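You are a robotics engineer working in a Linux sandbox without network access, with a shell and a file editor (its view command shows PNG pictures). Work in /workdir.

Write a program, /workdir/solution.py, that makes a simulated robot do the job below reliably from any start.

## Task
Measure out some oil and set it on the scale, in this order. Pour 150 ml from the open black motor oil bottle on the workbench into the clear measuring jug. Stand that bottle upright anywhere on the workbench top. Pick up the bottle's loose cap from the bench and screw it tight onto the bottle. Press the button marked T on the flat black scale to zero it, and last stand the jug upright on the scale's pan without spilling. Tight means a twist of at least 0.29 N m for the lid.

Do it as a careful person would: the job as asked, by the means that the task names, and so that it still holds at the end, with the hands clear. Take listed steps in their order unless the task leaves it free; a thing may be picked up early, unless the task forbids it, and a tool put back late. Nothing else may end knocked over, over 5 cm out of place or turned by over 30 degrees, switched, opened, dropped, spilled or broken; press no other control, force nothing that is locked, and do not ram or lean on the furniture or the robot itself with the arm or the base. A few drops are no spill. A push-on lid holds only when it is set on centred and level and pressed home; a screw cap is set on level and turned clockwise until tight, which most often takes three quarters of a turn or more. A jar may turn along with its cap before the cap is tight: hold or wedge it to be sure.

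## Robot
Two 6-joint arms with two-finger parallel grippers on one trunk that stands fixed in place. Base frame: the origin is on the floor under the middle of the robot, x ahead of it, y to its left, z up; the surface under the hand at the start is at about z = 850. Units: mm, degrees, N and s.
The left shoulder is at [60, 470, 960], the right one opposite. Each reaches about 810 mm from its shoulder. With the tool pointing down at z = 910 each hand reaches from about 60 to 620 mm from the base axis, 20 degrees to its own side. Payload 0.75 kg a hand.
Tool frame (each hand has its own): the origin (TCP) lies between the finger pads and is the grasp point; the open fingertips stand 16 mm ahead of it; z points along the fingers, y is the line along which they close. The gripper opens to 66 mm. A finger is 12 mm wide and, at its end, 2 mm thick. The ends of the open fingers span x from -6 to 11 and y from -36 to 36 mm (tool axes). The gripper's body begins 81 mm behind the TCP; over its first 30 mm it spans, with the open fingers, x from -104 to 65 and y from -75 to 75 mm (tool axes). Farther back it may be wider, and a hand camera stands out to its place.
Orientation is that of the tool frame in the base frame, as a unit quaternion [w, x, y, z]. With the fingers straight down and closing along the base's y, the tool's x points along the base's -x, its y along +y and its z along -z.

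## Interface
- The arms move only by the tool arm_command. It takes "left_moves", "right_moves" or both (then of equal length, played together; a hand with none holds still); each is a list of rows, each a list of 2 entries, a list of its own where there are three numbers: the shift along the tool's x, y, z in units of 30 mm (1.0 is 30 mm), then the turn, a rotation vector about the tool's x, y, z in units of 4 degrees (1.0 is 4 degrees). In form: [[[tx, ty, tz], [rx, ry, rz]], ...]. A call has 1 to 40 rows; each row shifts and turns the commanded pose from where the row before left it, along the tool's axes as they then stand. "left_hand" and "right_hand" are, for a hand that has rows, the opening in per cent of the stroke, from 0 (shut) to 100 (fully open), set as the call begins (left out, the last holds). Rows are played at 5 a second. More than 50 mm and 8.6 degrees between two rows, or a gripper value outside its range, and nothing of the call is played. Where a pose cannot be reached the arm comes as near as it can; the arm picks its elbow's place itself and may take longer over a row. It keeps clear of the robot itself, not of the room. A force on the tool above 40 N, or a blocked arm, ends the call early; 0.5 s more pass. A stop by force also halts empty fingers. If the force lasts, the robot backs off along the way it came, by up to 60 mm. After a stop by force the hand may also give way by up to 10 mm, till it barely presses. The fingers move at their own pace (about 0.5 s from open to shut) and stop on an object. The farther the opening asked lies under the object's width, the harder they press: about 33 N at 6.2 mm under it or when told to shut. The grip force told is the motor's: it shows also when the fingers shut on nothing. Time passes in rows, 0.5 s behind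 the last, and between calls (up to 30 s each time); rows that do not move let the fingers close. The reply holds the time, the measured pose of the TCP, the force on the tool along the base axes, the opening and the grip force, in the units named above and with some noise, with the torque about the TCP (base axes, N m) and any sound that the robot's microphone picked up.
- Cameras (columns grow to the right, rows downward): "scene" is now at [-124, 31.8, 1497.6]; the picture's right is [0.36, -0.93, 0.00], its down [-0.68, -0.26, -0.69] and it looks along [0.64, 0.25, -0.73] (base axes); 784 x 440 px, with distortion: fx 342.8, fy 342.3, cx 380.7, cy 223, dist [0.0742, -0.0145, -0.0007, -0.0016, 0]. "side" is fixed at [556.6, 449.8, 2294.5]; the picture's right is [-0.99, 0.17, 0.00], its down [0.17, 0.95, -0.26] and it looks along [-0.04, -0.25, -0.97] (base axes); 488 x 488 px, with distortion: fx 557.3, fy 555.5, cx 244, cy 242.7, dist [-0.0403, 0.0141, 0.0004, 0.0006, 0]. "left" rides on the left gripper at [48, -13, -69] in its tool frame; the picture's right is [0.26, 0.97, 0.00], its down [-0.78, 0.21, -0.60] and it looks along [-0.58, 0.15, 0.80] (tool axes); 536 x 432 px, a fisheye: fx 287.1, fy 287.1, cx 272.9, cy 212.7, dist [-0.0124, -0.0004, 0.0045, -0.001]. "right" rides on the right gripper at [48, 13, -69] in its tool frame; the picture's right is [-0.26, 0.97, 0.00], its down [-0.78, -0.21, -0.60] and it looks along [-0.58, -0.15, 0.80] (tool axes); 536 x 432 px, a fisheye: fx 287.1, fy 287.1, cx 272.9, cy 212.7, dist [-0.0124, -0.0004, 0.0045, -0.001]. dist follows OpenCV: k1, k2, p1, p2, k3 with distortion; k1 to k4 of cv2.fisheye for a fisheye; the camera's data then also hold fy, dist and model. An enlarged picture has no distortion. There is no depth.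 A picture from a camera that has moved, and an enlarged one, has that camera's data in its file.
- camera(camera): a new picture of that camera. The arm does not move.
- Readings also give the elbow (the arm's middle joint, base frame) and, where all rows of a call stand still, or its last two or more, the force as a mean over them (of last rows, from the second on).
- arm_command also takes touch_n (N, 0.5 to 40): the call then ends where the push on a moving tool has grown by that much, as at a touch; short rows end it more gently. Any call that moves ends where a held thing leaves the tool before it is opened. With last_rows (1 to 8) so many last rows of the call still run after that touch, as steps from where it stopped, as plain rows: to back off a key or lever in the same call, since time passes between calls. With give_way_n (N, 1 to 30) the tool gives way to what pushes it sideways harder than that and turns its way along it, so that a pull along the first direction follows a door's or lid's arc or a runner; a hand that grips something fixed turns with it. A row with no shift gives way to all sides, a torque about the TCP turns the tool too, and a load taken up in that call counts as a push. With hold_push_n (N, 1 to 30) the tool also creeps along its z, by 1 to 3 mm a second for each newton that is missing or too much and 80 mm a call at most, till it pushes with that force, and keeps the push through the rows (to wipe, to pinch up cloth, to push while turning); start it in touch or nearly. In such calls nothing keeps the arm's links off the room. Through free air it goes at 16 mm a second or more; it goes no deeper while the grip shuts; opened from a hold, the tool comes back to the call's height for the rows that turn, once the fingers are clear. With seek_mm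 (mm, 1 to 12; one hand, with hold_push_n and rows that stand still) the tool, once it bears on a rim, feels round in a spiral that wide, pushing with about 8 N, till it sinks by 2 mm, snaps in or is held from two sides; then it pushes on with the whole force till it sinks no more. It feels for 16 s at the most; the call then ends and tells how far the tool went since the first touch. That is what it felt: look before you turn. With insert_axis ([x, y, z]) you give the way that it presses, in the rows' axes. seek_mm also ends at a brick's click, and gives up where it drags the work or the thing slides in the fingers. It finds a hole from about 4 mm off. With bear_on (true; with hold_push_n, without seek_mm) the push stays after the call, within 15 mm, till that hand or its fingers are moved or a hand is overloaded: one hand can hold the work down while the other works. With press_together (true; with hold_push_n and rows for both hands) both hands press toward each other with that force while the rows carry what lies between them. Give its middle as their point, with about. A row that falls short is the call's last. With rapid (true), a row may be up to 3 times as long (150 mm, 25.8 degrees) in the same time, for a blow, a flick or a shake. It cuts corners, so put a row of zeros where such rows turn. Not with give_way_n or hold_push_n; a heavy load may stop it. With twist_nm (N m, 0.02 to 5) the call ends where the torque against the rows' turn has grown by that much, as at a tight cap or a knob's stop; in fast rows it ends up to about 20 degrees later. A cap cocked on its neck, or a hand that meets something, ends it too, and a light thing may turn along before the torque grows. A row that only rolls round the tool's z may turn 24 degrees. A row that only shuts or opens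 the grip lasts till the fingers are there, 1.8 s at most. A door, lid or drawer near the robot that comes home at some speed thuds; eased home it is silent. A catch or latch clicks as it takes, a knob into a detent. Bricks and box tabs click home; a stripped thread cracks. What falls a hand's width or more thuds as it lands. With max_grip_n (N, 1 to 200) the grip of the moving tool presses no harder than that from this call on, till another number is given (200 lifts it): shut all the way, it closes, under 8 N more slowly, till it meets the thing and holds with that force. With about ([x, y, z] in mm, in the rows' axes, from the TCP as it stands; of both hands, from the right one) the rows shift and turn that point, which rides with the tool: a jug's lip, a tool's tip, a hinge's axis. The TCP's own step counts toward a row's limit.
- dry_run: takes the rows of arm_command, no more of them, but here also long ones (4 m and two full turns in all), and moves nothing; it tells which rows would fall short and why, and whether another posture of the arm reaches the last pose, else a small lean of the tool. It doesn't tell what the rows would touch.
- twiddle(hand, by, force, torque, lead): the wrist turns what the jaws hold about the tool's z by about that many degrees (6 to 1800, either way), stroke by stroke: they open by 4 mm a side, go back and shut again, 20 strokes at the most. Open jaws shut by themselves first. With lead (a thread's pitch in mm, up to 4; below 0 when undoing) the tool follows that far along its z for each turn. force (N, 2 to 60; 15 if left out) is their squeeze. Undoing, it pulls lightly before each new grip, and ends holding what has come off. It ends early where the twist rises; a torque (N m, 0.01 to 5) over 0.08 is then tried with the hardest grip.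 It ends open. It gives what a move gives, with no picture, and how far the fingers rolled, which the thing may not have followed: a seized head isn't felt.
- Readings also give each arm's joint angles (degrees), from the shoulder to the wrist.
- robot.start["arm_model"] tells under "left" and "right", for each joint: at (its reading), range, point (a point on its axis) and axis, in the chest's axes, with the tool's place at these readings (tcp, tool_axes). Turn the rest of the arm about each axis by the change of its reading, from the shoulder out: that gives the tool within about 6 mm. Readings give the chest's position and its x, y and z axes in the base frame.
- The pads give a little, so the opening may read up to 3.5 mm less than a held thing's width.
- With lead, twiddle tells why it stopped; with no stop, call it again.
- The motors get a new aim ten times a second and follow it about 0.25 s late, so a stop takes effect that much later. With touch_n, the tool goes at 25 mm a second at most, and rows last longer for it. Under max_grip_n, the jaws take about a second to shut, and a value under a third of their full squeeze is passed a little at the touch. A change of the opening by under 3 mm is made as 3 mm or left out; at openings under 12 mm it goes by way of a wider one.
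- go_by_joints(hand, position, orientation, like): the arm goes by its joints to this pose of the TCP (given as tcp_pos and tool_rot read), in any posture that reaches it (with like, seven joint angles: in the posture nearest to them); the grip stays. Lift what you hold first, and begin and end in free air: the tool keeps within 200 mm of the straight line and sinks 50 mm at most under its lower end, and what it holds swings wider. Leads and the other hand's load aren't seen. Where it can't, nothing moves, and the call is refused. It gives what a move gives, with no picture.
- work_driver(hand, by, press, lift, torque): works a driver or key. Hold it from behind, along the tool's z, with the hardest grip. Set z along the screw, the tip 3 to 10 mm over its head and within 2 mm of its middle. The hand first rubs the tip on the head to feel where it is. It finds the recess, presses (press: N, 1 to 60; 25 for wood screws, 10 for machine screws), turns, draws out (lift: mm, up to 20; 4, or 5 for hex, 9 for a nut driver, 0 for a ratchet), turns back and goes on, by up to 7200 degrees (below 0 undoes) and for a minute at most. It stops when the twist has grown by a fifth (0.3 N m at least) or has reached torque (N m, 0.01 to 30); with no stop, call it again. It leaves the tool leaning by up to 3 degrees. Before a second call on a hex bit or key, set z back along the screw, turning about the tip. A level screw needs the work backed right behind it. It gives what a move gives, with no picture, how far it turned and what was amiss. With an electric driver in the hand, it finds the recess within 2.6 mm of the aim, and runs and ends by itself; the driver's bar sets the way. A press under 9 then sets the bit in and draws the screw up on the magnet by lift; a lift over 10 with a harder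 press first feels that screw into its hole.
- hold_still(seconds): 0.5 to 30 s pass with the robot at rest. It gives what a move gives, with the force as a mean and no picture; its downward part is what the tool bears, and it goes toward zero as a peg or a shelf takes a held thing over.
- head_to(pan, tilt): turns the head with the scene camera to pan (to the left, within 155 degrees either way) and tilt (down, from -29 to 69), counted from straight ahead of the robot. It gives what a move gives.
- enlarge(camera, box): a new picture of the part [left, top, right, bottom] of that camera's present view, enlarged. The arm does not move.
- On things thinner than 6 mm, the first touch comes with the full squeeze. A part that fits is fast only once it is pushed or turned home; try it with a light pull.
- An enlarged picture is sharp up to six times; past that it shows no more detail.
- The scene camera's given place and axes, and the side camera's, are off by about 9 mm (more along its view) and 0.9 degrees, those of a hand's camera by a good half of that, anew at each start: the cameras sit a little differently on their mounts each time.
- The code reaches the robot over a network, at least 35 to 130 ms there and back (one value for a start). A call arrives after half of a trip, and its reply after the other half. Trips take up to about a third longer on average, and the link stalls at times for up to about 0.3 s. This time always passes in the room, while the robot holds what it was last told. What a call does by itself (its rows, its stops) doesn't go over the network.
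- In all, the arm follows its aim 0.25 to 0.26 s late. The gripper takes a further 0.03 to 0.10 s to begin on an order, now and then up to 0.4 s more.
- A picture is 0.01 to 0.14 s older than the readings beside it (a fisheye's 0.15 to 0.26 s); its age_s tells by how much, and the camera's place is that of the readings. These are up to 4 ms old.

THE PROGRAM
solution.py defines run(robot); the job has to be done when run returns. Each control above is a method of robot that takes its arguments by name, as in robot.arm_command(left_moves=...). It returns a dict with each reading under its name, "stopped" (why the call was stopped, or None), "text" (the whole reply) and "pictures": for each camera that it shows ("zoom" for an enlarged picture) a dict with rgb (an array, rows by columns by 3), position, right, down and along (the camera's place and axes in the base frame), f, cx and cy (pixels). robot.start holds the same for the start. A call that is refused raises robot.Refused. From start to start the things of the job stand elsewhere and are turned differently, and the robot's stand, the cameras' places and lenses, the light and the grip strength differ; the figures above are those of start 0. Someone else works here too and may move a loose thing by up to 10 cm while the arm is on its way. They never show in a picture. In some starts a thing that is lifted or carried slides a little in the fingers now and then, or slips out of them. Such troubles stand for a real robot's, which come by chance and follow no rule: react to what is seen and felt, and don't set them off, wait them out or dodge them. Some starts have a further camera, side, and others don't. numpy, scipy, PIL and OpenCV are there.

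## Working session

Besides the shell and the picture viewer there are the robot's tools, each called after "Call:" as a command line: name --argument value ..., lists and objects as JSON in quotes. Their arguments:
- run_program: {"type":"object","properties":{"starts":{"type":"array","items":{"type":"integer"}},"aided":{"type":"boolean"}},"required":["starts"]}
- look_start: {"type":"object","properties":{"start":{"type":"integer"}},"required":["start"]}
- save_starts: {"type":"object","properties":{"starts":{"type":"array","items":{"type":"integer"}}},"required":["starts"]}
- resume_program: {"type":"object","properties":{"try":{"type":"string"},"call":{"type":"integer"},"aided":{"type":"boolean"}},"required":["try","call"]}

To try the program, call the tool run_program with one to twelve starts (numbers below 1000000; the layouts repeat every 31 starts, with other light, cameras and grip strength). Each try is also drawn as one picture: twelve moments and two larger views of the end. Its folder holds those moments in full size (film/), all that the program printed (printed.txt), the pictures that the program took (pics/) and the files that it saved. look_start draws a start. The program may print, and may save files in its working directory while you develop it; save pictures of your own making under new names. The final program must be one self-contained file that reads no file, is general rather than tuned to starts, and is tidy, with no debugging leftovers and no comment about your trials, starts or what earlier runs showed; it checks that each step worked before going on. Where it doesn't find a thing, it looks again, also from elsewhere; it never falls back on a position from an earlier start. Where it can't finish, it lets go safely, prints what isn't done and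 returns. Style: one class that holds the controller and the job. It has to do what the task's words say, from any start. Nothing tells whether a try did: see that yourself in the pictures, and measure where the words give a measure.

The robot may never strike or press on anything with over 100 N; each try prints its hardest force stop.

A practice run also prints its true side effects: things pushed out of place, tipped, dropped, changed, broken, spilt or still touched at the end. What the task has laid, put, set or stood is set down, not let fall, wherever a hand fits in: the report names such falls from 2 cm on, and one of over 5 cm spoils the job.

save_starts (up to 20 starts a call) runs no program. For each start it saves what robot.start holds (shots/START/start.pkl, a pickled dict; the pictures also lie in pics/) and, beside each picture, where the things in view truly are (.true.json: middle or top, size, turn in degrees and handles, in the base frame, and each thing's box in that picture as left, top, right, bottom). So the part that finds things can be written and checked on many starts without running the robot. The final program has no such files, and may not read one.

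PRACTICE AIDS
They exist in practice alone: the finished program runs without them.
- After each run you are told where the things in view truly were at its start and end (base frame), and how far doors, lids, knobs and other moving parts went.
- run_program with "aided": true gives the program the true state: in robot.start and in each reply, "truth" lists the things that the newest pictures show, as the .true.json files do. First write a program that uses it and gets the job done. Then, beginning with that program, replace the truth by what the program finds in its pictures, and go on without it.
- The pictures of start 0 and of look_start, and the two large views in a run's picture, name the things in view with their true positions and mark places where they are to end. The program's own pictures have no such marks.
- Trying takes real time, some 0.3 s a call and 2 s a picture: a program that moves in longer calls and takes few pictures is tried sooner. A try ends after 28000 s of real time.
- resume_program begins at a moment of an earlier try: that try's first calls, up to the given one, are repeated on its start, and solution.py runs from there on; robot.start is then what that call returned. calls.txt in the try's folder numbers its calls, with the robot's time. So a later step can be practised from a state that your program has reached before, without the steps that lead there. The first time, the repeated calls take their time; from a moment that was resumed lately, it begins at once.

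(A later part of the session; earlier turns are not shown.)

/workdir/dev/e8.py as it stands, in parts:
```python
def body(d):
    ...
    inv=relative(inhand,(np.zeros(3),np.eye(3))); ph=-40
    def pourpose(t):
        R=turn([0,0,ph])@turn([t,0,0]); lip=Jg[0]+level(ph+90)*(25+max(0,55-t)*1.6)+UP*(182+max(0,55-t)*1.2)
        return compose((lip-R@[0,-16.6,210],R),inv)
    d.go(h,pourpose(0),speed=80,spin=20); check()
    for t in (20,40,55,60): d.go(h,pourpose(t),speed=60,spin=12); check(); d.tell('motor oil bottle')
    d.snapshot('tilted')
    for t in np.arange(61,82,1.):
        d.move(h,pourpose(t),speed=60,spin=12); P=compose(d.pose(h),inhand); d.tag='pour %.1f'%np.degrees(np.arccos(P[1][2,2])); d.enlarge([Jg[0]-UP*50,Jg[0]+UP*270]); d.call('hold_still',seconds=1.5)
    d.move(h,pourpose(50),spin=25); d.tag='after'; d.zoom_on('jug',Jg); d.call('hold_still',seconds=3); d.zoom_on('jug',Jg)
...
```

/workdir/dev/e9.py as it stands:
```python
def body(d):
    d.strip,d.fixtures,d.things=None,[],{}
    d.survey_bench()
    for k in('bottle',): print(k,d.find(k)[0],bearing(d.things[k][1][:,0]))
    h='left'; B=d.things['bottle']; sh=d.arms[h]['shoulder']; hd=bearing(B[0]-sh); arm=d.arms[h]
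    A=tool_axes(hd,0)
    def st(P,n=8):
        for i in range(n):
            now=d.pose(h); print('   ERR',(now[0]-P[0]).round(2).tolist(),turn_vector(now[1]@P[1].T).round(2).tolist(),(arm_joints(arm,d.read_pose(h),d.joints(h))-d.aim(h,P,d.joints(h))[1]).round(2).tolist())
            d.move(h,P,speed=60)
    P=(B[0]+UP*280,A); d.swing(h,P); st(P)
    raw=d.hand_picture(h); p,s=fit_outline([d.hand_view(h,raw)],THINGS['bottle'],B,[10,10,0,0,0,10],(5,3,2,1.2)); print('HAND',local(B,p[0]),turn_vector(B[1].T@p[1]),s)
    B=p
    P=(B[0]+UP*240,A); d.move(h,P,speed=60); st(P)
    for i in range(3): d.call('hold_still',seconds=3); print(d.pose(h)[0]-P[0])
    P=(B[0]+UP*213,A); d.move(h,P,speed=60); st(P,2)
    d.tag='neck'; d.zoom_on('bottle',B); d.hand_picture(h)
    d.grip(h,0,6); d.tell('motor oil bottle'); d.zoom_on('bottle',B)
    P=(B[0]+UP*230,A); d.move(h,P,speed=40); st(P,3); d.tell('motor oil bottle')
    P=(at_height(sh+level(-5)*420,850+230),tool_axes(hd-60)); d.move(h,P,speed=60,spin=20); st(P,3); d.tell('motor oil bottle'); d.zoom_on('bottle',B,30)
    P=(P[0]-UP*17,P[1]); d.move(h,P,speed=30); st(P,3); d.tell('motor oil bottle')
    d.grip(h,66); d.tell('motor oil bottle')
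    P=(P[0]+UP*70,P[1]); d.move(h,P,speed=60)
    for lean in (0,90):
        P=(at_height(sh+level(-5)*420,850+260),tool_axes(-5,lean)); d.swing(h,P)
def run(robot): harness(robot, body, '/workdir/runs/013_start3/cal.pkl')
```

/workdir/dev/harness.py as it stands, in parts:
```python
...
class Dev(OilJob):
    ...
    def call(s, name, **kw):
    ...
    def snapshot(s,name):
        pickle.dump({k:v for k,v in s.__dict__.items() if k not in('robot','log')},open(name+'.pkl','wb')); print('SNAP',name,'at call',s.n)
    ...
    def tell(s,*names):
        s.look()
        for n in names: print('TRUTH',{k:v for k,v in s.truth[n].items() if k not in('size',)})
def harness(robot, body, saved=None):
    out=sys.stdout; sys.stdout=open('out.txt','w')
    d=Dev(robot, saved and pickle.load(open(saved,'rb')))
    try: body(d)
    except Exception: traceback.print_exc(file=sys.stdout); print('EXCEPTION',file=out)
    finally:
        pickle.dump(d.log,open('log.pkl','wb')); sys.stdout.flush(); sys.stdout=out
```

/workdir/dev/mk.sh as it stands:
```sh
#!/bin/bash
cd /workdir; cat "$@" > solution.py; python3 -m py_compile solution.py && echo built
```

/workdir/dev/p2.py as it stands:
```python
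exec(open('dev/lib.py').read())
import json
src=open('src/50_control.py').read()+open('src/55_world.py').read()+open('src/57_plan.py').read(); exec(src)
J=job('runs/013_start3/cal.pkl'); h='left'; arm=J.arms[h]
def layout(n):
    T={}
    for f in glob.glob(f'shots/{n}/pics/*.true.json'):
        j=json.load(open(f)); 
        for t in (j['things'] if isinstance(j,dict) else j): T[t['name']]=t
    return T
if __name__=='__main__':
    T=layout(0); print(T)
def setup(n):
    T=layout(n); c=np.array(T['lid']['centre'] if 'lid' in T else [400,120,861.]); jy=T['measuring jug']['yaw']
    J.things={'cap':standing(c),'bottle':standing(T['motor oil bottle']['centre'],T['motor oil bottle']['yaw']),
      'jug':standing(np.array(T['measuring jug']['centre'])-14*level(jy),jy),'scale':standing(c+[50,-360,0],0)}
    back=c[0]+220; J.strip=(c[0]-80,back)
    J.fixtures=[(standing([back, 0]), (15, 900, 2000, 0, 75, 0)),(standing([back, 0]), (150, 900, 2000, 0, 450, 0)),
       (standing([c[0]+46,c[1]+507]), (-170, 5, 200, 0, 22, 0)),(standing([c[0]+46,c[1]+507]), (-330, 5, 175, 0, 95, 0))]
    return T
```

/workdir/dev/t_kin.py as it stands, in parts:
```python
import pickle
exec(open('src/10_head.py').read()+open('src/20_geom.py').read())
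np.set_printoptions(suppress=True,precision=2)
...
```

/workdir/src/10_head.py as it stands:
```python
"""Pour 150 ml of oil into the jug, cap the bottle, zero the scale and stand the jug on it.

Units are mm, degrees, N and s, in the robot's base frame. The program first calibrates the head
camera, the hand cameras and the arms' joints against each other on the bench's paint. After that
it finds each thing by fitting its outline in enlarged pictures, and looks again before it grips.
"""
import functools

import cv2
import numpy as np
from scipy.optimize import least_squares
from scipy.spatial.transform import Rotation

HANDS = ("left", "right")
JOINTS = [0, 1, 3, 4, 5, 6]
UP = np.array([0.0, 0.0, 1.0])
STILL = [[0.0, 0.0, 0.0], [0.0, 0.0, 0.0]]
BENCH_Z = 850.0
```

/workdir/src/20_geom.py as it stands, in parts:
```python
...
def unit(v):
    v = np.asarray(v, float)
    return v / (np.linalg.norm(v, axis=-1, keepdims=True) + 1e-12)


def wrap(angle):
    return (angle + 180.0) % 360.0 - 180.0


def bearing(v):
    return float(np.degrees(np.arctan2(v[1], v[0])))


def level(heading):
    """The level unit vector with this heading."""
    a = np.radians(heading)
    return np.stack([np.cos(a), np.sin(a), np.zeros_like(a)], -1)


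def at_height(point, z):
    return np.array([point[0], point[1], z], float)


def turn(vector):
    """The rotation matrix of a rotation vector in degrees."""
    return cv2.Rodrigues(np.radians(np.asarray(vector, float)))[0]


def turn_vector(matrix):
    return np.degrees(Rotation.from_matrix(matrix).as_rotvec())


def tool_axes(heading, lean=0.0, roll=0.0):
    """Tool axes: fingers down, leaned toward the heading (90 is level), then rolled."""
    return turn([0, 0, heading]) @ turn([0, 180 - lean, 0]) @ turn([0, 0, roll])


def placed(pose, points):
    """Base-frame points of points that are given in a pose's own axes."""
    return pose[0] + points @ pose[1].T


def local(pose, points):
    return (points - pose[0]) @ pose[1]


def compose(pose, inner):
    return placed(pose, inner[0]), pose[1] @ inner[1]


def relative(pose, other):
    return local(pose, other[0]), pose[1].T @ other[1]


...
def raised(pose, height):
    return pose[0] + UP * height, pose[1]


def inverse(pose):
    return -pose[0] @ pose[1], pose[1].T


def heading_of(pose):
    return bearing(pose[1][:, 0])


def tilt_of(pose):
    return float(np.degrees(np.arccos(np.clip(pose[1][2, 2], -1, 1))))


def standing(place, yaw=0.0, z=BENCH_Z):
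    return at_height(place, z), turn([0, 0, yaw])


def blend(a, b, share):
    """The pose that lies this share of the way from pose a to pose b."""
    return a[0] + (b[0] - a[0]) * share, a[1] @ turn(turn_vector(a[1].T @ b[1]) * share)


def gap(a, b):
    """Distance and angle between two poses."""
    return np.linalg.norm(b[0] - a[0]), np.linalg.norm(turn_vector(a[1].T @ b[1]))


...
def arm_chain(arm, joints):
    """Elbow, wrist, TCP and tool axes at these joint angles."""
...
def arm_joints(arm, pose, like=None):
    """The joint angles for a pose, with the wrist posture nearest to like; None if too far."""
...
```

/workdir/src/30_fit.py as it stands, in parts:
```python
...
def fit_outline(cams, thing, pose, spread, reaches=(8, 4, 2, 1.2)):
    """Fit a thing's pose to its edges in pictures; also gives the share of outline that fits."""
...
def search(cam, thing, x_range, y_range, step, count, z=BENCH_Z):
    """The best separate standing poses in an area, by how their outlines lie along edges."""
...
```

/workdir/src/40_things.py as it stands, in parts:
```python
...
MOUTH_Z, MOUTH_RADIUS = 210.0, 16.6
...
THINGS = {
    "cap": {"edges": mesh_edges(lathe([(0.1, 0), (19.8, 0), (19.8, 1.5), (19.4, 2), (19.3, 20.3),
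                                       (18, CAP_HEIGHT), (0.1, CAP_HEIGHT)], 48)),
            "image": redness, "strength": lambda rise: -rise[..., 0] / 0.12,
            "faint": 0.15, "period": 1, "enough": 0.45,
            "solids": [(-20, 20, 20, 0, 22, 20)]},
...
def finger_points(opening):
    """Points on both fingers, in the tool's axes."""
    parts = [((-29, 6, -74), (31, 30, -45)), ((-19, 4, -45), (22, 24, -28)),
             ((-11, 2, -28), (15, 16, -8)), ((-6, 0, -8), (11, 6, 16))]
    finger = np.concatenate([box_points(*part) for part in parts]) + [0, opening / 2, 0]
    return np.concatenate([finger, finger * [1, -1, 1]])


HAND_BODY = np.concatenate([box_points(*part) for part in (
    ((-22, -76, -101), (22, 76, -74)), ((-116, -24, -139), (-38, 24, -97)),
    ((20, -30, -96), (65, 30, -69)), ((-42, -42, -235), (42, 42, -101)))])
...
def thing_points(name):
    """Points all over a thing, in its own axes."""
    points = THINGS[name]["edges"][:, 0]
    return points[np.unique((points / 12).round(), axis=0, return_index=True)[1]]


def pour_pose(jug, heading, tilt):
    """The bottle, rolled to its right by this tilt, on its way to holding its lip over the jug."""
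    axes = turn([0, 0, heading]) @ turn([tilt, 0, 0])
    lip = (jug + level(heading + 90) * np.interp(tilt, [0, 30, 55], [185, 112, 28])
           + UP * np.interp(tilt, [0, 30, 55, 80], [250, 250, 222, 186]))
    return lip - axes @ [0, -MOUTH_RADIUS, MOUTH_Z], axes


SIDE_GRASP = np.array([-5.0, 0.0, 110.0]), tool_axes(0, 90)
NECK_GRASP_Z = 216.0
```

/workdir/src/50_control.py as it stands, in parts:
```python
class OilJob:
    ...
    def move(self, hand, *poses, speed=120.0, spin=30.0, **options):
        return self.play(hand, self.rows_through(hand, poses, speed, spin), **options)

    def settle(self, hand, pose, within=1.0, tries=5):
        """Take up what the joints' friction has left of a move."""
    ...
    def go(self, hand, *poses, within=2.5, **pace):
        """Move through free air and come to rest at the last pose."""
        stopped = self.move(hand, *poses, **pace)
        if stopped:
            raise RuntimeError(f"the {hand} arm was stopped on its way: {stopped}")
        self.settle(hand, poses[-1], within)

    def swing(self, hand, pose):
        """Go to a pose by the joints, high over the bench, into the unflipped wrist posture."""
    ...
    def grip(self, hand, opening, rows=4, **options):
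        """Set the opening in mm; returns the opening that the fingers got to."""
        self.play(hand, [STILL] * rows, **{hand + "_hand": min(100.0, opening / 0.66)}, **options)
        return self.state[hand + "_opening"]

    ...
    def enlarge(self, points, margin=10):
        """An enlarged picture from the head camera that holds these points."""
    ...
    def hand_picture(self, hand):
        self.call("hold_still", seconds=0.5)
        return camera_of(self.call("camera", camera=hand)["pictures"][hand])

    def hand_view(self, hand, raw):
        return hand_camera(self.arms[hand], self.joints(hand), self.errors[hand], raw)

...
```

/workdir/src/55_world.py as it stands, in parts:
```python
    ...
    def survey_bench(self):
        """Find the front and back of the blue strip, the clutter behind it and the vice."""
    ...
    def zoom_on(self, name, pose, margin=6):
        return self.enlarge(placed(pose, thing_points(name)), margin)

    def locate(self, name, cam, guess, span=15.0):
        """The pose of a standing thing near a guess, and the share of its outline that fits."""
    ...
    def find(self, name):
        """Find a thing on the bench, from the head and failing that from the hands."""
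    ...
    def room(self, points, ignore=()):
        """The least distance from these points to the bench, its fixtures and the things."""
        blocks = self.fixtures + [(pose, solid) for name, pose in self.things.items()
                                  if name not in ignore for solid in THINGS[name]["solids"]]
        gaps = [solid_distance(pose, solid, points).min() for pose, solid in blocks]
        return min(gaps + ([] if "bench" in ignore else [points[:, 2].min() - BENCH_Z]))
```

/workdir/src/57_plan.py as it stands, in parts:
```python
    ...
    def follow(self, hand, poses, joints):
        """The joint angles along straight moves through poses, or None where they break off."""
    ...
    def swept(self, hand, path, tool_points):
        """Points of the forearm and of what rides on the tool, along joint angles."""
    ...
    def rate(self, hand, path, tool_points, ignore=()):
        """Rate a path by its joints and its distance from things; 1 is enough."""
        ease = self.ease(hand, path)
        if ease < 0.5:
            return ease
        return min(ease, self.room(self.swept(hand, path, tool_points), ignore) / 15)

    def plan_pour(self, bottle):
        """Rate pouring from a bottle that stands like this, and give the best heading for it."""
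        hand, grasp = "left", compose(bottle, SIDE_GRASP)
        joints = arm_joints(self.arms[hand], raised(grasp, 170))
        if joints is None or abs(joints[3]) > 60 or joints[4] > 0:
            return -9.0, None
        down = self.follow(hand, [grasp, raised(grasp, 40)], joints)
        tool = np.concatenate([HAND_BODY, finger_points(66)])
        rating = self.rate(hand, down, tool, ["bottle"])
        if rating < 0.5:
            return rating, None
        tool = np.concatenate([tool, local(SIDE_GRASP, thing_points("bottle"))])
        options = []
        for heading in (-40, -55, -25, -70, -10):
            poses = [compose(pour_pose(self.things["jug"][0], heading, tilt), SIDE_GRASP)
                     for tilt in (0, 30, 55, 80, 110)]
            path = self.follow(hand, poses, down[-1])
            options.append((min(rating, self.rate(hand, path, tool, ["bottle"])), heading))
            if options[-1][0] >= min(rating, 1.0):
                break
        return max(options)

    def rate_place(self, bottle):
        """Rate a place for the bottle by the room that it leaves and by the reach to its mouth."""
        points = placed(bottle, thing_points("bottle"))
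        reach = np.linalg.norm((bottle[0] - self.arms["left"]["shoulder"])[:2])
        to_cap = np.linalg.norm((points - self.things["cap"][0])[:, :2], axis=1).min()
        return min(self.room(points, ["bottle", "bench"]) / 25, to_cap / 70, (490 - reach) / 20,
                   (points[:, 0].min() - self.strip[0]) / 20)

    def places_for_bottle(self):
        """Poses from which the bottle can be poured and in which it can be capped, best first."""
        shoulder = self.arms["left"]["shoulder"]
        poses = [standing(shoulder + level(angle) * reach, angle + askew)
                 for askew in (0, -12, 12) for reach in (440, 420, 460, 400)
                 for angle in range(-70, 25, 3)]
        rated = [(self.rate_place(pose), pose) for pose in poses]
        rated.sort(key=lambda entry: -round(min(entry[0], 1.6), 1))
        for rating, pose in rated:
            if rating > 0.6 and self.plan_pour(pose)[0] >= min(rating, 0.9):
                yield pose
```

```bash
cd /workdir && python3 - <<'E'
p='src/40_things.py'; s=open(p).read()
a=s.index('def pour_pose'); b=s.index('SIDE_GRASP =')
s=s[:a]+'''def pour_pose(way, tilt):
    """The bottle, rolled to its right by this tilt, on a way that ends with its lip over the jug."""
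    jug, heading, lift = way
    axes = turn([0, 0, heading]) @ turn([tilt, 0, 0])
    lip = (jug + level(heading + 90) * np.interp(tilt, [0, 30, 55], [180, 108, 28])
           + UP * np.interp(tilt, [0, 30, 55, 80], [250 + lift, 250 + 0.7 * lift, 222, 186]))
    return lip - axes @ [0, -MOUTH_RADIUS, MOUTH_Z], axes


'''+s[b:]+'''OPEN_HAND = np.concatenate([HAND_BODY, finger_points(66)])
HAND_WITH_BOTTLE = np.concatenate([OPEN_HAND, local(SIDE_GRASP, thing_points("bottle"))])
'''
open(p,'w').write(s)
p='src/57_plan.py'; s=open(p).read()
a=s.index('    def plan_pour'); b=s.index('    def rate_place')
s=s[:a]+'''    def pour_ways(self):
        """The ways to tip the bottle over the jug, rated and with the best first."""
        rated = []
        for lift in (0, 55):
            for heading in (-40, -25, -55, -10, -70):
                way = self.things["jug"][0], heading, lift
                poses = [compose(pour_pose(way, tilt), SIDE_GRASP) for tilt in (0, 30, 55, 80, 110)]
                joints = arm_joints(self.arms["left"], poses[0])
                if joints is not None and joints[4] < 0:
                    path = self.follow("left", poses, joints)
                    rated.append((self.rate("left", path, HAND_WITH_BOTTLE, ["bottle"]), way))
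        return sorted(rated, key=lambda entry: -min(entry[0], 1.0))

    def choose_way(self, ways, joints):
        """The best of the ways for a bottle that is held at these joint angles, with its rating."""
        best = -9.0, None
        for rating, way in ways:
            if min(rating, 1.0) > max(best[0], 0.3):
                path = self.follow("left", [compose(pour_pose(way, 0), SIDE_GRASP)], joints)
                rating = min(rating, self.rate("left", path, HAND_WITH_BOTTLE, ["bottle"]))
                if rating > best[0] and path is not None and path[-1, 4] < 0:
                    best = rating, way
        return best

    def rate_side_grasp(self, bottle, ways):
        """Rate taking a bottle that stands like this from the side and pouring from it."""
        grasp = compose(bottle, SIDE_GRASP)
        joints = arm_joints(self.arms["left"], raised(grasp, 170))
        if joints is None or abs(joints[3]) > 50 or joints[4] > 0:
            return -9.0
        down = self.follow("left", [grasp, raised(grasp, 40)], joints)
        rating = self.rate("left", down, OPEN_HAND, ["bottle"])
        return rating if rating < 0.5 else min(rating, self.choose_way(ways, down[-1])[0])

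'''+s[b:s.index('    def places_for_bottle')]+'''    def place_for_bottle(self, ways):
        """A pose from which the bottle can be poured and in which it can be capped."""
        shoulder = self.arms["left"]["shoulder"]
        poses = [standing(shoulder + level(angle) * reach, angle + askew)
                 for askew in (0, -12, 12) for reach in (440, 420, 460, 400)
                 for angle in range(-70, 25, 3)]
        rated = sorted([(min(self.rate_place(pose), 1.5), pose) for pose in poses],
                       key=lambda entry: -round(entry[0], 1))
        best = 0.4, None
        for rating, pose in rated:
            if min(rating, 0.95) > best[0]:
                best = max(best, (min(rating, self.rate_side_grasp(pose, ways)), pose),
                           key=lambda entry: entry[0])
        return best[1]
'''
open(p,'w').write(s)
E
cat > dev/p6.py <<'E'
__name__='x'; exec(open('dev/p2.py').read())
for n in range(31):
    setup(n); B=J.things['bottle']; t0=time.time(); W=J.pour_ways()
    now=max(min(J.rate_place(b),J.rate_side_grasp(b,W)) for b in (B,standing(B[0],heading_of(B)+180)))
    P=J.place_for_bottle(W)
    if P is None: print(n,'none',time.time()-t0); continue
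    q=[arm_joints(arm,(P[0]+UP*280,tool_axes(heading_of(P),l))) for l in (15,90)]
    J.things['bottle']=P
    sw=J.room(J.swept(h,np.linspace(*q,15),OPEN_HAND)) if q[0] is not None else -99
    print(n,round(now,1),'->',P[0][:2].round(),round(heading_of(P)),round(J.rate_place(P),1),round(J.rate_side_grasp(P,W),1),W[0][1][1:],round(sw),q[1][3:].round(),round(time.time()-t0,1))
E
timeout 500 python3 -u dev/p6.py
```

```text
0 -9.0 -> [483. 349.] -16 1.5 1.2 (-25, 0) 33 [ -0. -27.  -0.] 1.0
1 -9.0 -> [437. 243.] -43 1.4 1.1 (-40, 55) 32 [-41. -34.  36.] 1.0
2 -9.0 -> [478. 507.] -7 1.9 0.5 (-70, 55) 33 [-43. -34.  38.] 4.5
3 -9.0 -> [431. 320.] -34 1.1 0.8 (-40, 55) 34 [-45. -34.  40.] 4.0
4 -9.0 -> [478. 507.] -7 1.9 0.5 (-55, 55) 33 [-43. -34.  38.] 14.3
5 -9.0 -> [483. 349.] -16 1.5 1.2 (-10, 0) 33 [ -0. -27.  -0.] 0.9
6 0.6 -> [483. 349.] -16 1.5 1.2 (-25, 0) 33 [ -0. -27.  -0.] 1.0
7 -9.0 -> [483. 349.] -16 1.5 1.1 (-25, 0) 33 [ -0. -27.  -0.] 0.9
8 -9.0 -> [441. 292.] -37 1.2 0.8 (-40, 55) 33 [-43. -34.  38.] 12.5
9 -9.0 -> [483. 349.] -16 1.5 1.2 (-25, 0) 33 [ -0. -27.  -0.] 1.0
10 -9.0 -> [483. 349.] -16 1.5 1.2 (-25, 0) 33 [ -0. -27.  -0.] 1.1
11 -9.0 -> [483. 349.] -16 1.5 1.2 (-40, 0) 33 [ -0. -27.  -0.] 1.2
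12 -9.0 -> [483. 349.] -16 1.5 1.2 (-25, 0) 33 [ -0. -27.  -0.] 1.0
13 -9.0 -> [441. 292.] -37 1.2 1.0 (-40, 55) 33 [-43. -34.  38.] 1.6
14 -9.0 -> [483. 349.] -16 1.5 1.2 (-10, 55) 33 [ -0. -27.  -0.] 1.0
15 -9.0 -> [483. 349.] -16 1.5 1.2 (-25, 0) 33 [ -0. -27.  -0.] 1.0
16 -9.0 -> [437. 243.] -43 1.4 1.2 (-40, 55) 32 [-41. -34.  36.] 1.2
17 -9.0 -> [448. 263.] -28 1.7 1.2 (-40, 0) 33 [ -0. -27.  -0.] 1.1
18 -9.0 -> [468. 305.] -22 1.5 1.2 (-25, 0) 33 [ -0. -27.  -0.] 1.0
19 -9.0 -> [448. 263.] -28 1.7 1.2 (-25, 0) 33 [ -0. -27.  -0.] 1.1
20 -9.0 -> [448. 263.] -28 1.7 1.1 (-40, 0) 33 [ -0. -27.  -0.] 1.1
21 -9.0 -> [437. 243.] -43 1.4 1.2 (-55, 55) 32 [-41. -34.  36.] 1.1
22 -9.0 -> [483. 349.] -16 1.5 1.2 (-40, 0) 33 [ -0. -27.  -0.] 1.0
23 none 4.622757434844971
24 -9.0 -> [468. 305.] -22 1.5 1.1 (-40, 0) 33 [ -0. -27.  -0.] 1.1
25 -9.0 -> [441. 292.] -37 1.2 0.9 (-55, 55) 33 [-43. -34.  38.] 4.1
26 -9.0 -> [468. 305.] -22 1.5 0.8 (-10, 0) 33 [ -0. -27.  -0.] 5.8
27 -9.0 -> [483. 349.] -16 1.5 1.2 (-55, 0) 33 [ -0. -27.  -0.] 0.8
28 -9.0 -> [448. 263.] -28 1.7 1.2 (-25, 0) 33 [ -0. -27.  -0.] 1.0
29 -0.4 -> [483. 349.] -16 1.5 1.1 (-25, 0) 33 [ -0. -27.  -0.] 1.1
30 -9.0 -> [468. 305.] -22 1.5 1.2 (-25, 0) 33 [ -0. -27.  -0.] 1.2
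```

```bash
cd /workdir && python3 - <<'E'
p='src/57_plan.py'; s=open(p).read()
s=s.replace("for lift in (0, 55):","for lift in (0, 55, 125):")
s=s.replace('''                path = self.follow("left", [compose(pour_pose(way, 0), SIDE_GRASP)], joints)
''','''                start = compose(pour_pose(way, 0), SIDE_GRASP)
                place, axes = arm_chain(self.arms["left"], joints)[2:]
                path = self.follow("left", [(at_height(place, start[0][2]), axes), start], joints)
''')
s+='''
    def choose_neck_grasp(self, bottle, goal):
        """A grip on the neck, in the bottle's axes, that takes it to the goal; and that goal."""
        arm, best = self.arms["left"], (0.4, None, None)
        radial = bearing(bottle[0] - arm["shoulder"]) - heading_of(bottle)
        ends = sorted([goal, standing(goal[0], heading_of(goal) + 180)],
                      key=lambda end: gap(bottle, end)[1])
        for lean, aside, end in itertools.product((0, 15, 30), (0, -30, 30, -60, 60), ends):
            grasp = UP * (NECK_GRASP_Z - 0.04 * lean), tool_axes(radial + aside, lean)
            poses = [raised(compose(pose, grasp), z)
                     for pose, z in ((bottle, 55), (bottle, 0), (end, 0), (end, 55))]
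            joints = arm_joints(arm, poses[0])
            if joints is not None and joints[4] > 0:
                rating = self.rate("left", self.follow("left", poses, joints), OPEN_HAND, ["bottle"])
                best = max(best, (rating, grasp, end), key=lambda entry: entry[0])
                if rating >= 1.5:
                    break
        if best[1] is None:
            raise RuntimeError("the bottle is out of reach")
        return best[1:]

    def carry_path(self, name, start, goal, lifts):
        """Poses that take a standing thing to a goal as low as the things between them allow."""
        best = -np.inf, None
        across = np.cross(UP, unit(goal[0] - start[0] + 1e-6))
        for lift, aside in itertools.product(lifts, (0, 50, -50, 100, -100)):
            middle = blend(start, goal, 0.5)
            top = max(start[0][2], goal[0][2]) + lift
            poses = [(at_height(place, top), axes) for place, axes in
                     (start, (middle[0] + aside * across, middle[1]), goal)]
            stops = [blend(a, b, share) for a, b in zip(poses, poses[1:])
                     for share in np.linspace(0, 1, 8)]
            rooms = [self.room(placed(pose, thing_points(name)), [name, "bench"]) for pose in stops]
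            spare = min(rooms) - min(18.0, rooms[0] - 2, rooms[-1] - 2)
            best = max(best, (spare, poses), key=lambda entry: entry[0])
            if spare >= 0:
                break
        return best[1]
'''
open(p,'w').write(s)
p='src/10_head.py'; s=open(p).read()
s=s.replace('import functools\n','import functools\nimport itertools\n')
open(p,'w').write(s)
E
cat >> dev/p6.py <<'E'
    setup(n); g,e=J.choose_neck_grasp(B,P); c=J.carry_path('bottle',B,e,(18,40,110,170)); print('      neck',round(tilt_of((0,g[1]@turn([0,180,0])))),round(gap(B,e)[1]),'lift',c[0][0][2]-850,round(np.linalg.norm(c[1][0]-(c[0][0]+c[2][0])/2)),round(time.time()-t0,1))
E
timeout 500 python3 -u dev/p6.py | paste - - | awk '{$1=$1};1'
```

```text
0 -9.0 -> [483. 349.] -16 1.5 1.2 (-25, 0) 33 [ -0. -27. -0.] 1.3 neck 0 37 lift 18.0 0 1.3
1 -9.0 -> [437. 243.] -43 1.4 1.1 (-40, 55) 32 [-41. -34. 36.] 1.7 neck 0 21 lift 18.0 0 1.8
2 -9.0 -> [478. 507.] -7 1.9 0.5 (-70, 55) 33 [-43. -34. 38.] 4.9 neck 0 66 lift 18.0 0 4.9
3 -9.0 -> [449. 313.] -22 1.1 1.0 (-40, 55) 34 [ -0. -26. -0.] 3.3 neck 0 13 lift 18.0 0 3.4
4 -9.0 -> [483. 349.] -16 1.5 1.2 (-55, 55) 33 [ -0. -27. -0.] 1.2 neck 0 71 lift 18.0 0 1.3
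5 -9.0 -> [483. 349.] -16 1.5 1.2 (-10, 0) 33 [ -0. -27. -0.] 1.2 neck 0 3 lift 18.0 0 1.2
6 0.6 -> [483. 349.] -16 1.5 1.2 (-25, 0) 33 [ -0. -27. -0.] 1.6 neck 0 0 lift 18.0 0 1.6
7 -9.0 -> [483. 349.] -16 1.5 1.1 (-25, 0) 33 [ -0. -27. -0.] 1.2 neck 0 68 lift 18.0 0 1.3
8 -9.0 -> [468. 305.] -22 1.5 1.2 (-40, 55) 33 [ -0. -27. -0.] 1.2 neck 0 9 lift 18.0 0 1.3
9 -9.0 -> [483. 349.] -16 1.5 1.2 (-25, 0) 33 [ -0. -27. -0.] 1.4 neck 0 49 lift 18.0 0 1.5
10 -9.0 -> [483. 349.] -16 1.5 1.2 (-25, 0) 33 [ -0. -27. -0.] 1.3 neck 0 81 lift 18.0 0 1.4
11 -9.0 -> [483. 349.] -16 1.5 1.2 (-40, 0) 33 [ -0. -27. -0.] 1.1 neck 0 82 lift 18.0 0 1.2
12 -9.0 -> [483. 349.] -16 1.5 1.2 (-25, 0) 33 [ -0. -27. -0.] 1.2 neck 0 85 lift 18.0 0 1.3
13 -9.0 -> [441. 292.] -37 1.2 1.1 (-40, 55) 33 [-43. -34. 38.] 2.4 neck 0 27 lift 18.0 0 2.4
14 -9.0 -> [483. 349.] -16 1.5 1.2 (-10, 55) 33 [ -0. -27. -0.] 1.2 neck 0 54 lift 18.0 0 1.3
15 -9.0 -> [483. 349.] -16 1.5 1.2 (-25, 0) 33 [ -0. -27. -0.] 1.2 neck 0 81 lift 18.0 0 1.2
16 -9.0 -> [437. 243.] -43 1.4 1.2 (-40, 55) 32 [-41. -34. 36.] 1.8 neck 0 82 lift 18.0 0 1.9
17 -9.0 -> [448. 263.] -28 1.7 1.2 (-40, 0) 33 [ -0. -27. -0.] 1.3 neck 0 13 lift 18.0 0 1.3
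18 -9.0 -> [468. 305.] -22 1.5 1.2 (-25, 0) 33 [ -0. -27. -0.] 1.2 neck 0 51 lift 18.0 0 1.3
19 -9.0 -> [448. 263.] -28 1.7 1.2 (-25, 0) 33 [ -0. -27. -0.] 1.2 neck 0 43 lift 18.0 0 1.2
20 -9.0 -> [448. 263.] -28 1.7 1.1 (-40, 0) 33 [ -0. -27. -0.] 1.3 neck 0 25 lift 18.0 0 1.3
21 -9.0 -> [437. 243.] -43 1.4 1.2 (-55, 55) 32 [-41. -34. 36.] 1.3 neck 0 70 lift 18.0 0 1.4
22 -9.0 -> [483. 349.] -16 1.5 1.2 (-40, 0) 33 [ -0. -27. -0.] 1.2 neck 0 59 lift 18.0 0 1.2
23 none 4.435546875 24 -9.0 -> [468. 305.] -22 1.5 1.1 (-40, 0) 33 [ -0. -27. -0.] 1.2
neck 0 48 lift 18.0 0 1.3 25 -9.0 -> [441. 292.] -37 1.2 1.1 (-55, 55) 33 [-43. -34. 38.] 2.6
neck 0 2 lift 18.0 0 2.7 26 -9.0 -> [468. 305.] -22 1.5 0.8 (-10, 0) 33 [ -0. -27. -0.] 6.9
neck 0 30 lift 18.0 0 6.9 27 -9.0 -> [483. 349.] -16 1.5 1.2 (-55, 0) 33 [ -0. -27. -0.] 1.4
neck 0 62 lift 18.0 0 1.4 28 -9.0 -> [448. 263.] -28 1.7 1.2 (-25, 0) 33 [ -0. -27. -0.] 1.4
neck 0 25 lift 18.0 0 1.4 29 -0.4 -> [483. 349.] -16 1.5 1.1 (-25, 0) 33 [ -0. -27. -0.] 1.3
neck 0 5 lift 18.0 0 1.3 30 -9.0 -> [468. 305.] -22 1.5 1.2 (-25, 0) 33 [ -0. -27. -0.] 1.3
neck 0 25 lift 18.0 0 1.3
```

```bash
cd /workdir && cat > dev/p8.py <<'E'
__name__='x'; exec(open('dev/p2.py').read())
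for n in (2,23,26):
    setup(n); print(n,J.things['cap'][0],J.things['jug'][0].round(),heading_of(J.things['jug']))
    for lift in (0,55,125):
      for hd in (-70,-55,-40,-25,-10):
        way=J.things['jug'][0],hd,lift
        print(lift,hd,[(round(J.room(placed(pour_pose(way,t),thing_points('bottle')),['bottle'])),round(J.room(placed(compose(pour_pose(way,t),SIDE_GRASP),OPEN_HAND),['bottle']))) for t in (0,15,30,42,55,67,80)]) if lift==55 else 0
E
python3 dev/p8.py
```

```text
2 [350. 270. 850.] [384.  96. 850.] 81.0
55 -70 [(20, 66), (19, 64), (28, 58), (20, 27), (21, 0), (32, 17), (28, 32)]
55 -55 [(20, 62), (22, 49), (29, 44), (23, 18), (26, -4), (32, 1), (28, 13)]
55 -40 [(31, 54), (31, 46), (40, 42), (37, 18), (20, -7), (23, -6), (23, 2)]
55 -25 [(65, 53), (62, 45), (69, 42), (47, 18), (18, -3), (22, -4), (21, 5)]
55 -10 [(71, 61), (72, 50), (74, 46), (51, 23), (29, -1), (24, 0), (21, 9)]
23 [450. 170. 850.] [453.   3. 850.] 65.0
55 -70 [(23, 62), (26, 49), (35, 43), (31, 18), (33, -4), (32, -1), (28, 12)]
55 -55 [(33, 54), (31, 45), (42, 42), (40, 18), (19, -7), (23, -6), (22, 2)]
55 -40 [(57, 53), (52, 45), (60, 42), (47, 18), (18, -3), (22, -3), (21, 5)]
55 -25 [(72, 62), (76, 51), (75, 46), (52, 23), (29, 1), (24, 1), (21, 10)]
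55 -10 [(72, 75), (70, 63), (73, 57), (47, 34), (18, 6), (22, 10), (21, 19)]
26 [350. 220. 850.] [461.  76. 850.] -105.00000000000001
55 -70 [(20, 30), (17, 37), (12, 49), (19, 39), (20, 7), (21, 23), (16, 37)]
55 -55 [(20, 60), (17, 64), (28, 64), (20, 36), (20, 4), (31, 16), (26, 29)]
55 -40 [(20, 74), (17, 69), (28, 63), (20, 35), (20, 4), (27, 16), (23, 29)]
55 -25 [(20, 75), (18, 70), (28, 64), (21, 35), (21, 8), (26, 20), (22, 32)]
55 -10 [(40, 80), (41, 73), (47, 67), (44, 40), (26, 12), (26, 25), (22, 37)]
```

```bash
cd /workdir && python3 - <<'E'
p='src/40_things.py'; s=open(p).read()
s=s.replace('''    lip = (jug + level(heading + 90) * np.interp(tilt, [0, 30, 55], [180, 108, 28])
           + UP * np.interp(tilt, [0, 30, 55, 80], [250 + lift, 250 + 0.7 * lift, 222, 186]))
''','''    heights = np.array([250, 250, 222, 186, 182]) + lift * np.array([1, 0.8, 0.45, 0.22, 0])
    lip = (jug + level(heading + 90) * np.interp(tilt, [0, 30, 55], [180, 108, 28])
           + UP * np.interp(tilt, [0, 30, 55, 80, 100], heights))
''')
open(p,'w').write(s)
E
timeout 500 python3 -u dev/p6.py | grep -v neck | awk '{print $1,$8,$9,$10,$NF}' | paste - - - -
cat > src/60_bottle.py <<'E'

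    # ------------------------------------------------------------ taking and setting down

    def hover(self, hand, pose):
        self.swing(hand, pose)
        self.settle(hand, pose, 2.5)

    def descend(self, hand, goal, heights, touch=14.0):
        """Come down on a pose in corrected stretches; False if something is in the way."""
        for height in heights:
            if self.move(hand, raised(goal, height), speed=40.0, touch_n=touch):
                return False
        return True

    def look_down_at(self, name, hand):
        """Refit a thing below the hand; False if it is no longer where it was."""
        cam, known = self.hand_view(hand, self.hand_picture(hand)), self.things[name]
        x, y, z = known[0]
        guesses = search(cam, THINGS[name], (x - 60, x + 60), (y - 60, y + 60), 4.0, 2, z)
        pose, share = max((self.locate(name, cam, guess, 6.0) for guess in guesses + [known]),
                          key=lambda fit: fit[1])
        if share < 0.75 * THINGS[name]["enough"] or np.linalg.norm(pose[0] - known[0]) > 12:
            return False
        self.things[name] = pose
        return True

    def look_again(self, name):
        """Refit a thing from the head; False if it is no longer where it was."""
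        known = self.things[name]
        pose, share = self.locate(name, self.zoom_on(name, known, 12), known)
        return share >= 0.85 * THINGS[name]["enough"] and np.linalg.norm(pose[0] - known[0]) < 6

    # ------------------------------------------------------------ the bottle

    def shift_bottle(self, goal):
        """Take the bottle by its neck and stand it at the goal, if it is found where it was."""
        hand = "left"
        grasp, _ = self.choose_neck_grasp(self.things["bottle"], goal)
        self.hover(hand, raised(compose(self.things["bottle"], grasp), 55))
        if not self.look_down_at("bottle", hand):
            return
        bottle = self.things["bottle"]
        grasp, goal = self.choose_neck_grasp(bottle, goal)
        at = compose(bottle, grasp)
        self.go(hand, raised(at, 30), speed=50.0)
        if self.descend(hand, at, (14, 0)):
            self.settle(hand, at, 1.5, 3)
            if abs(self.grip(hand, 0, 6) - 2 * MOUTH_RADIUS) < 5:
                grasp = relative(bottle, self.pose(hand))
                poses = self.carry_path("bottle", bottle, goal, (18, 40, 110, 170))
                self.go(hand, compose(poses[0], grasp), speed=40.0)
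                self.go(hand, *[compose(pose, grasp) for pose in poses[1:]], speed=70.0, spin=20.0)
                self.move(hand, compose(raised(goal, 8), grasp), speed=30.0)
                self.move(hand, compose(goal, grasp), speed=20.0)
                self.things["bottle"] = goal
            self.grip(hand, 66)
        self.move(hand, raised(self.pose(hand), 60), speed=60.0)
E
cat > dev/e10.py <<'E'
def body(d):
    d.strip,d.fixtures,d.things=None,[],{}
    d.survey_bench()
    for k in('bottle','jug','cap','scale'): print(k,d.find(k)[0],heading_of(d.things[k]))
    h='left'; W=d.pour_ways(); P=d.place_for_bottle(W); print('PLACE',P[0],heading_of(P))
    d.shift_bottle(P); d.tell('motor oil bottle')
    B=d.things['bottle']; d.hover(h,(B[0]+UP*280,tool_axes(heading_of(P),10)))
    print(d.look_down_at('bottle',h)); B=d.things['bottle']; print(B[0],heading_of(B))
    if abs(wrap(heading_of(B)-heading_of(P)))>90: B=standing(B[0],heading_of(B)+180)
    G=compose(B,SIDE_GRASP); d.hover(h,raised(G,170)); d.go(h,raised(G,110),speed=60); print(d.look_again('bottle'))
    print(d.descend(h,G,(90,70,50,25,0))); d.settle(h,G,1.5,3); d.grip(h,0,6); d.tell('motor oil bottle')
    d.inhand=relative(d.pose(h),B); d.go(h,raised(G,40),speed=40)
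    def check():
        P=compose(d.pose(h),d.inhand); d.tag='held'; cam=d.zoom_on('bottle',P); p,s=fit_outline([cam],THINGS['bottle'],P,[5,5,5,3,3,3],(8,5,3,2,1.2)); print('HELD',local(P,p[0]),turn_vector(P[1].T@p[1]),s)
    check(); r,way=d.choose_way(W,d.joints(h)); print(r,way); d.way=way; d.snapshot('lifted')
    inv=inverse(d.inhand); pp=lambda t: compose(pour_pose(way,t),inv); Jg=d.things['jug']
    d.go(h,(at_height(d.pose(h)[0],pp(0)[0][2]),d.pose(h)[1]),pp(0),speed=70,spin=20)
    d.tag='empty'; d.zoom_on('jug',Jg)
    d.go(h,pp(30),pp(55),speed=60,spin=12); check(); d.snapshot('tilted')
    for t in np.arange(57,90,2.):
        d.move(h,pp(t),speed=60,spin=12); P=compose(d.pose(h),d.inhand); d.tag='pour %.1f'%tilt_of(P); d.enlarge([Jg[0]-UP*50,Jg[0]+UP*270]); d.call('hold_still',seconds=1.0)
    d.move(h,pp(50),spin=25); d.tag='after'; d.zoom_on('jug',Jg); d.call('hold_still',seconds=3); d.zoom_on('jug',Jg)
def run(robot): harness(robot, body, '/workdir/runs/013_start3/cal.pkl')
E
dev/mk.sh src/*.py dev/harness.py dev/e10.py
```

```text
0 1.2 (-25, 0) 1.2	1 1.3 (-40, 55) 1.4	2 1.0 (-40, 125) 1.2	3 1.0 (-40, 55) 5.2
4 1.3 (-40, 55) 1.2	5 1.2 (-10, 0) 1.2	6 1.2 (-25, 0) 1.5	7 1.1 (-25, 0) 1.2
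8 1.3 (-40, 55) 1.2	9 1.2 (-25, 0) 1.2	10 1.2 (-25, 0) 1.2	11 1.2 (-40, 0) 1.1
12 1.2 (-25, 0) 1.2	13 1.1 (-40, 55) 3.1	14 1.3 (-40, 55) 1.2	15 1.2 (-25, 0) 1.3
16 1.5 (-40, 55) 2.1	17 1.2 (-40, 0) 1.6	18 1.2 (-25, 0) 1.3	19 1.2 (-25, 0) 1.4
20 1.1 (-40, 0) 1.3	21 1.3 (-55, 55) 1.4	22 1.2 (-40, 0) 1.2	23 1.4 (-10, 55) 1.5
24 1.1 (-40, 0) 1.3	25 1.1 (-55, 55) 3.0	26 1.1 (-40, 55) 1.3	27 1.2 (-55, 0) 1.1
28 1.2 (-25, 0) 1.2	29 1.1 (-25, 0) 1.2	30 1.2 (-25, 0) 1.2	
built
```

Call:
resume_program --try "013_start3" --call 66 --aided true

```text
start 3: the program ran to its end; ended at 250 s after 132 calls; force stops 0; side effects: oil tipped; oil is still touched; picture: runs/017_start3/film.png
truly, at the start (base frame, mm): motor oil bottle middle [447.0, 528.0, 961.0], turned -9.0 degrees; measuring jug middle [385.0, 191.0, 922.0], turned -153.0 degrees; parts scale tare button middle [264.0, -95.0, 869.0], slid to -0.0 (shut 0.0, open 2.0); parts scale pan top [368.0, -40.0, 868.0], turned -90.0 degrees; lid middle [300.0, 320.0, 861.0], turned -90.0 degrees; spare purple pack release button middle [553.0, -652.0, 892.0], slid to -0.0 (shut 0.0, open 3.0); battery terminal clamp middle [582.0, -408.0, 859.0], turned -98.0 degrees; terminal clamp bolt middle [581.0, -388.0, 861.0], turned to -0.0 degrees (shut 0.0, open 720.0); red box flap middle [577.0, -390.0, 851.0], turned -90.0 degrees; round cream release button middle [624.0, -386.0, 900.0], slid to -0.0 (shut 0.0, open 4.0); plastic tag middle [531.0, -269.0, 851.0], turned -90.0 degrees; small washer middle [524.0, 160.0, 853.0], turned -90.0 degrees
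truly, at the end (base frame, mm): motor oil bottle middle [481.0, 296.0, 1063.0], turned -41.0 degrees; measuring jug middle [385.0, 191.0, 922.0], turned -153.0 degrees; workbench top top [730.0, -170.0, 850.0], turned -90.0 degrees; parts scale tare button middle [264.0, -95.0, 869.0], slid to -0.0 (shut 0.0, open 2.0); parts scale pan top [368.0, -40.0, 868.0], turned -90.0 degrees; purple battery pack release button middle [623.0, 216.0, 895.0], slid to -0.0 (shut 0.0, open 3.0); small washer middle [524.0, 160.0, 853.0], turned -90.0 degrees; black card end middle [565.0, 168.0, 853.0], turned to 0.0 degrees (shut 0.0, open 150.0); lid middle [300.0, 320.0, 861.0], turned -90.0 degrees; cover bolt middle [609.0, 125.0, 884.0], turned -90.0 degrees; purple battery pack middle [669.0, 206.0, 878.0], turned -102.0 degrees; flattened wiper sleeve middle [630.0, 166.0, 853.0], turned -90.0 degrees; cover bolt middle [520.0, 36.0, 884.0], turned -90.0 degrees; grey voltage converter middle [746.0, 271.0, 881.0], turned -82.0 degrees; black card end middle [697.0, 165.0, 853.0], turned to 0.0 degrees (shut 0.0, open 150.0); spare cover bolt middle [530.0, 590.0, 863.0], turned -90.0 degrees
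truly, parts that move: parts scale tare button slides from 0 (shut) to 2 (open) mm: -0 at the start, -0 to -0 on the way, -0 at the end; spare purple pack release button slides from 0 (shut) to 3 (open) mm: -0 at the start, -0 to -0 on the way, -0 at the end; terminal clamp bolt turns from 0 (shut) to 720 (open) degrees: -0 at the start, -0 to -0 on the way, -0 at the end; round cream release button slides from 0 (shut) to 4 (open) mm: -0 at the start, -0 to -0 on the way, -0 at the end; vice jaw slides from 0 (shut) to 80 (open) mm: 0 at the start, 0 to 0 on the way, 0 at the end; vice screw bar turns from 0 (shut) to 200 (open) degrees: 0 at the start, 0 to 0 on the way, 0 at the end; purple battery pack release button slides from 0 (shut) to 3 (open) mm: -0 at the start, -0 to -0 on the way, -0 at the end; black card end turns from 0 (shut) to 150 (open) degrees: 0 at the start, 0 to 0 on the way, 0 at the end
```

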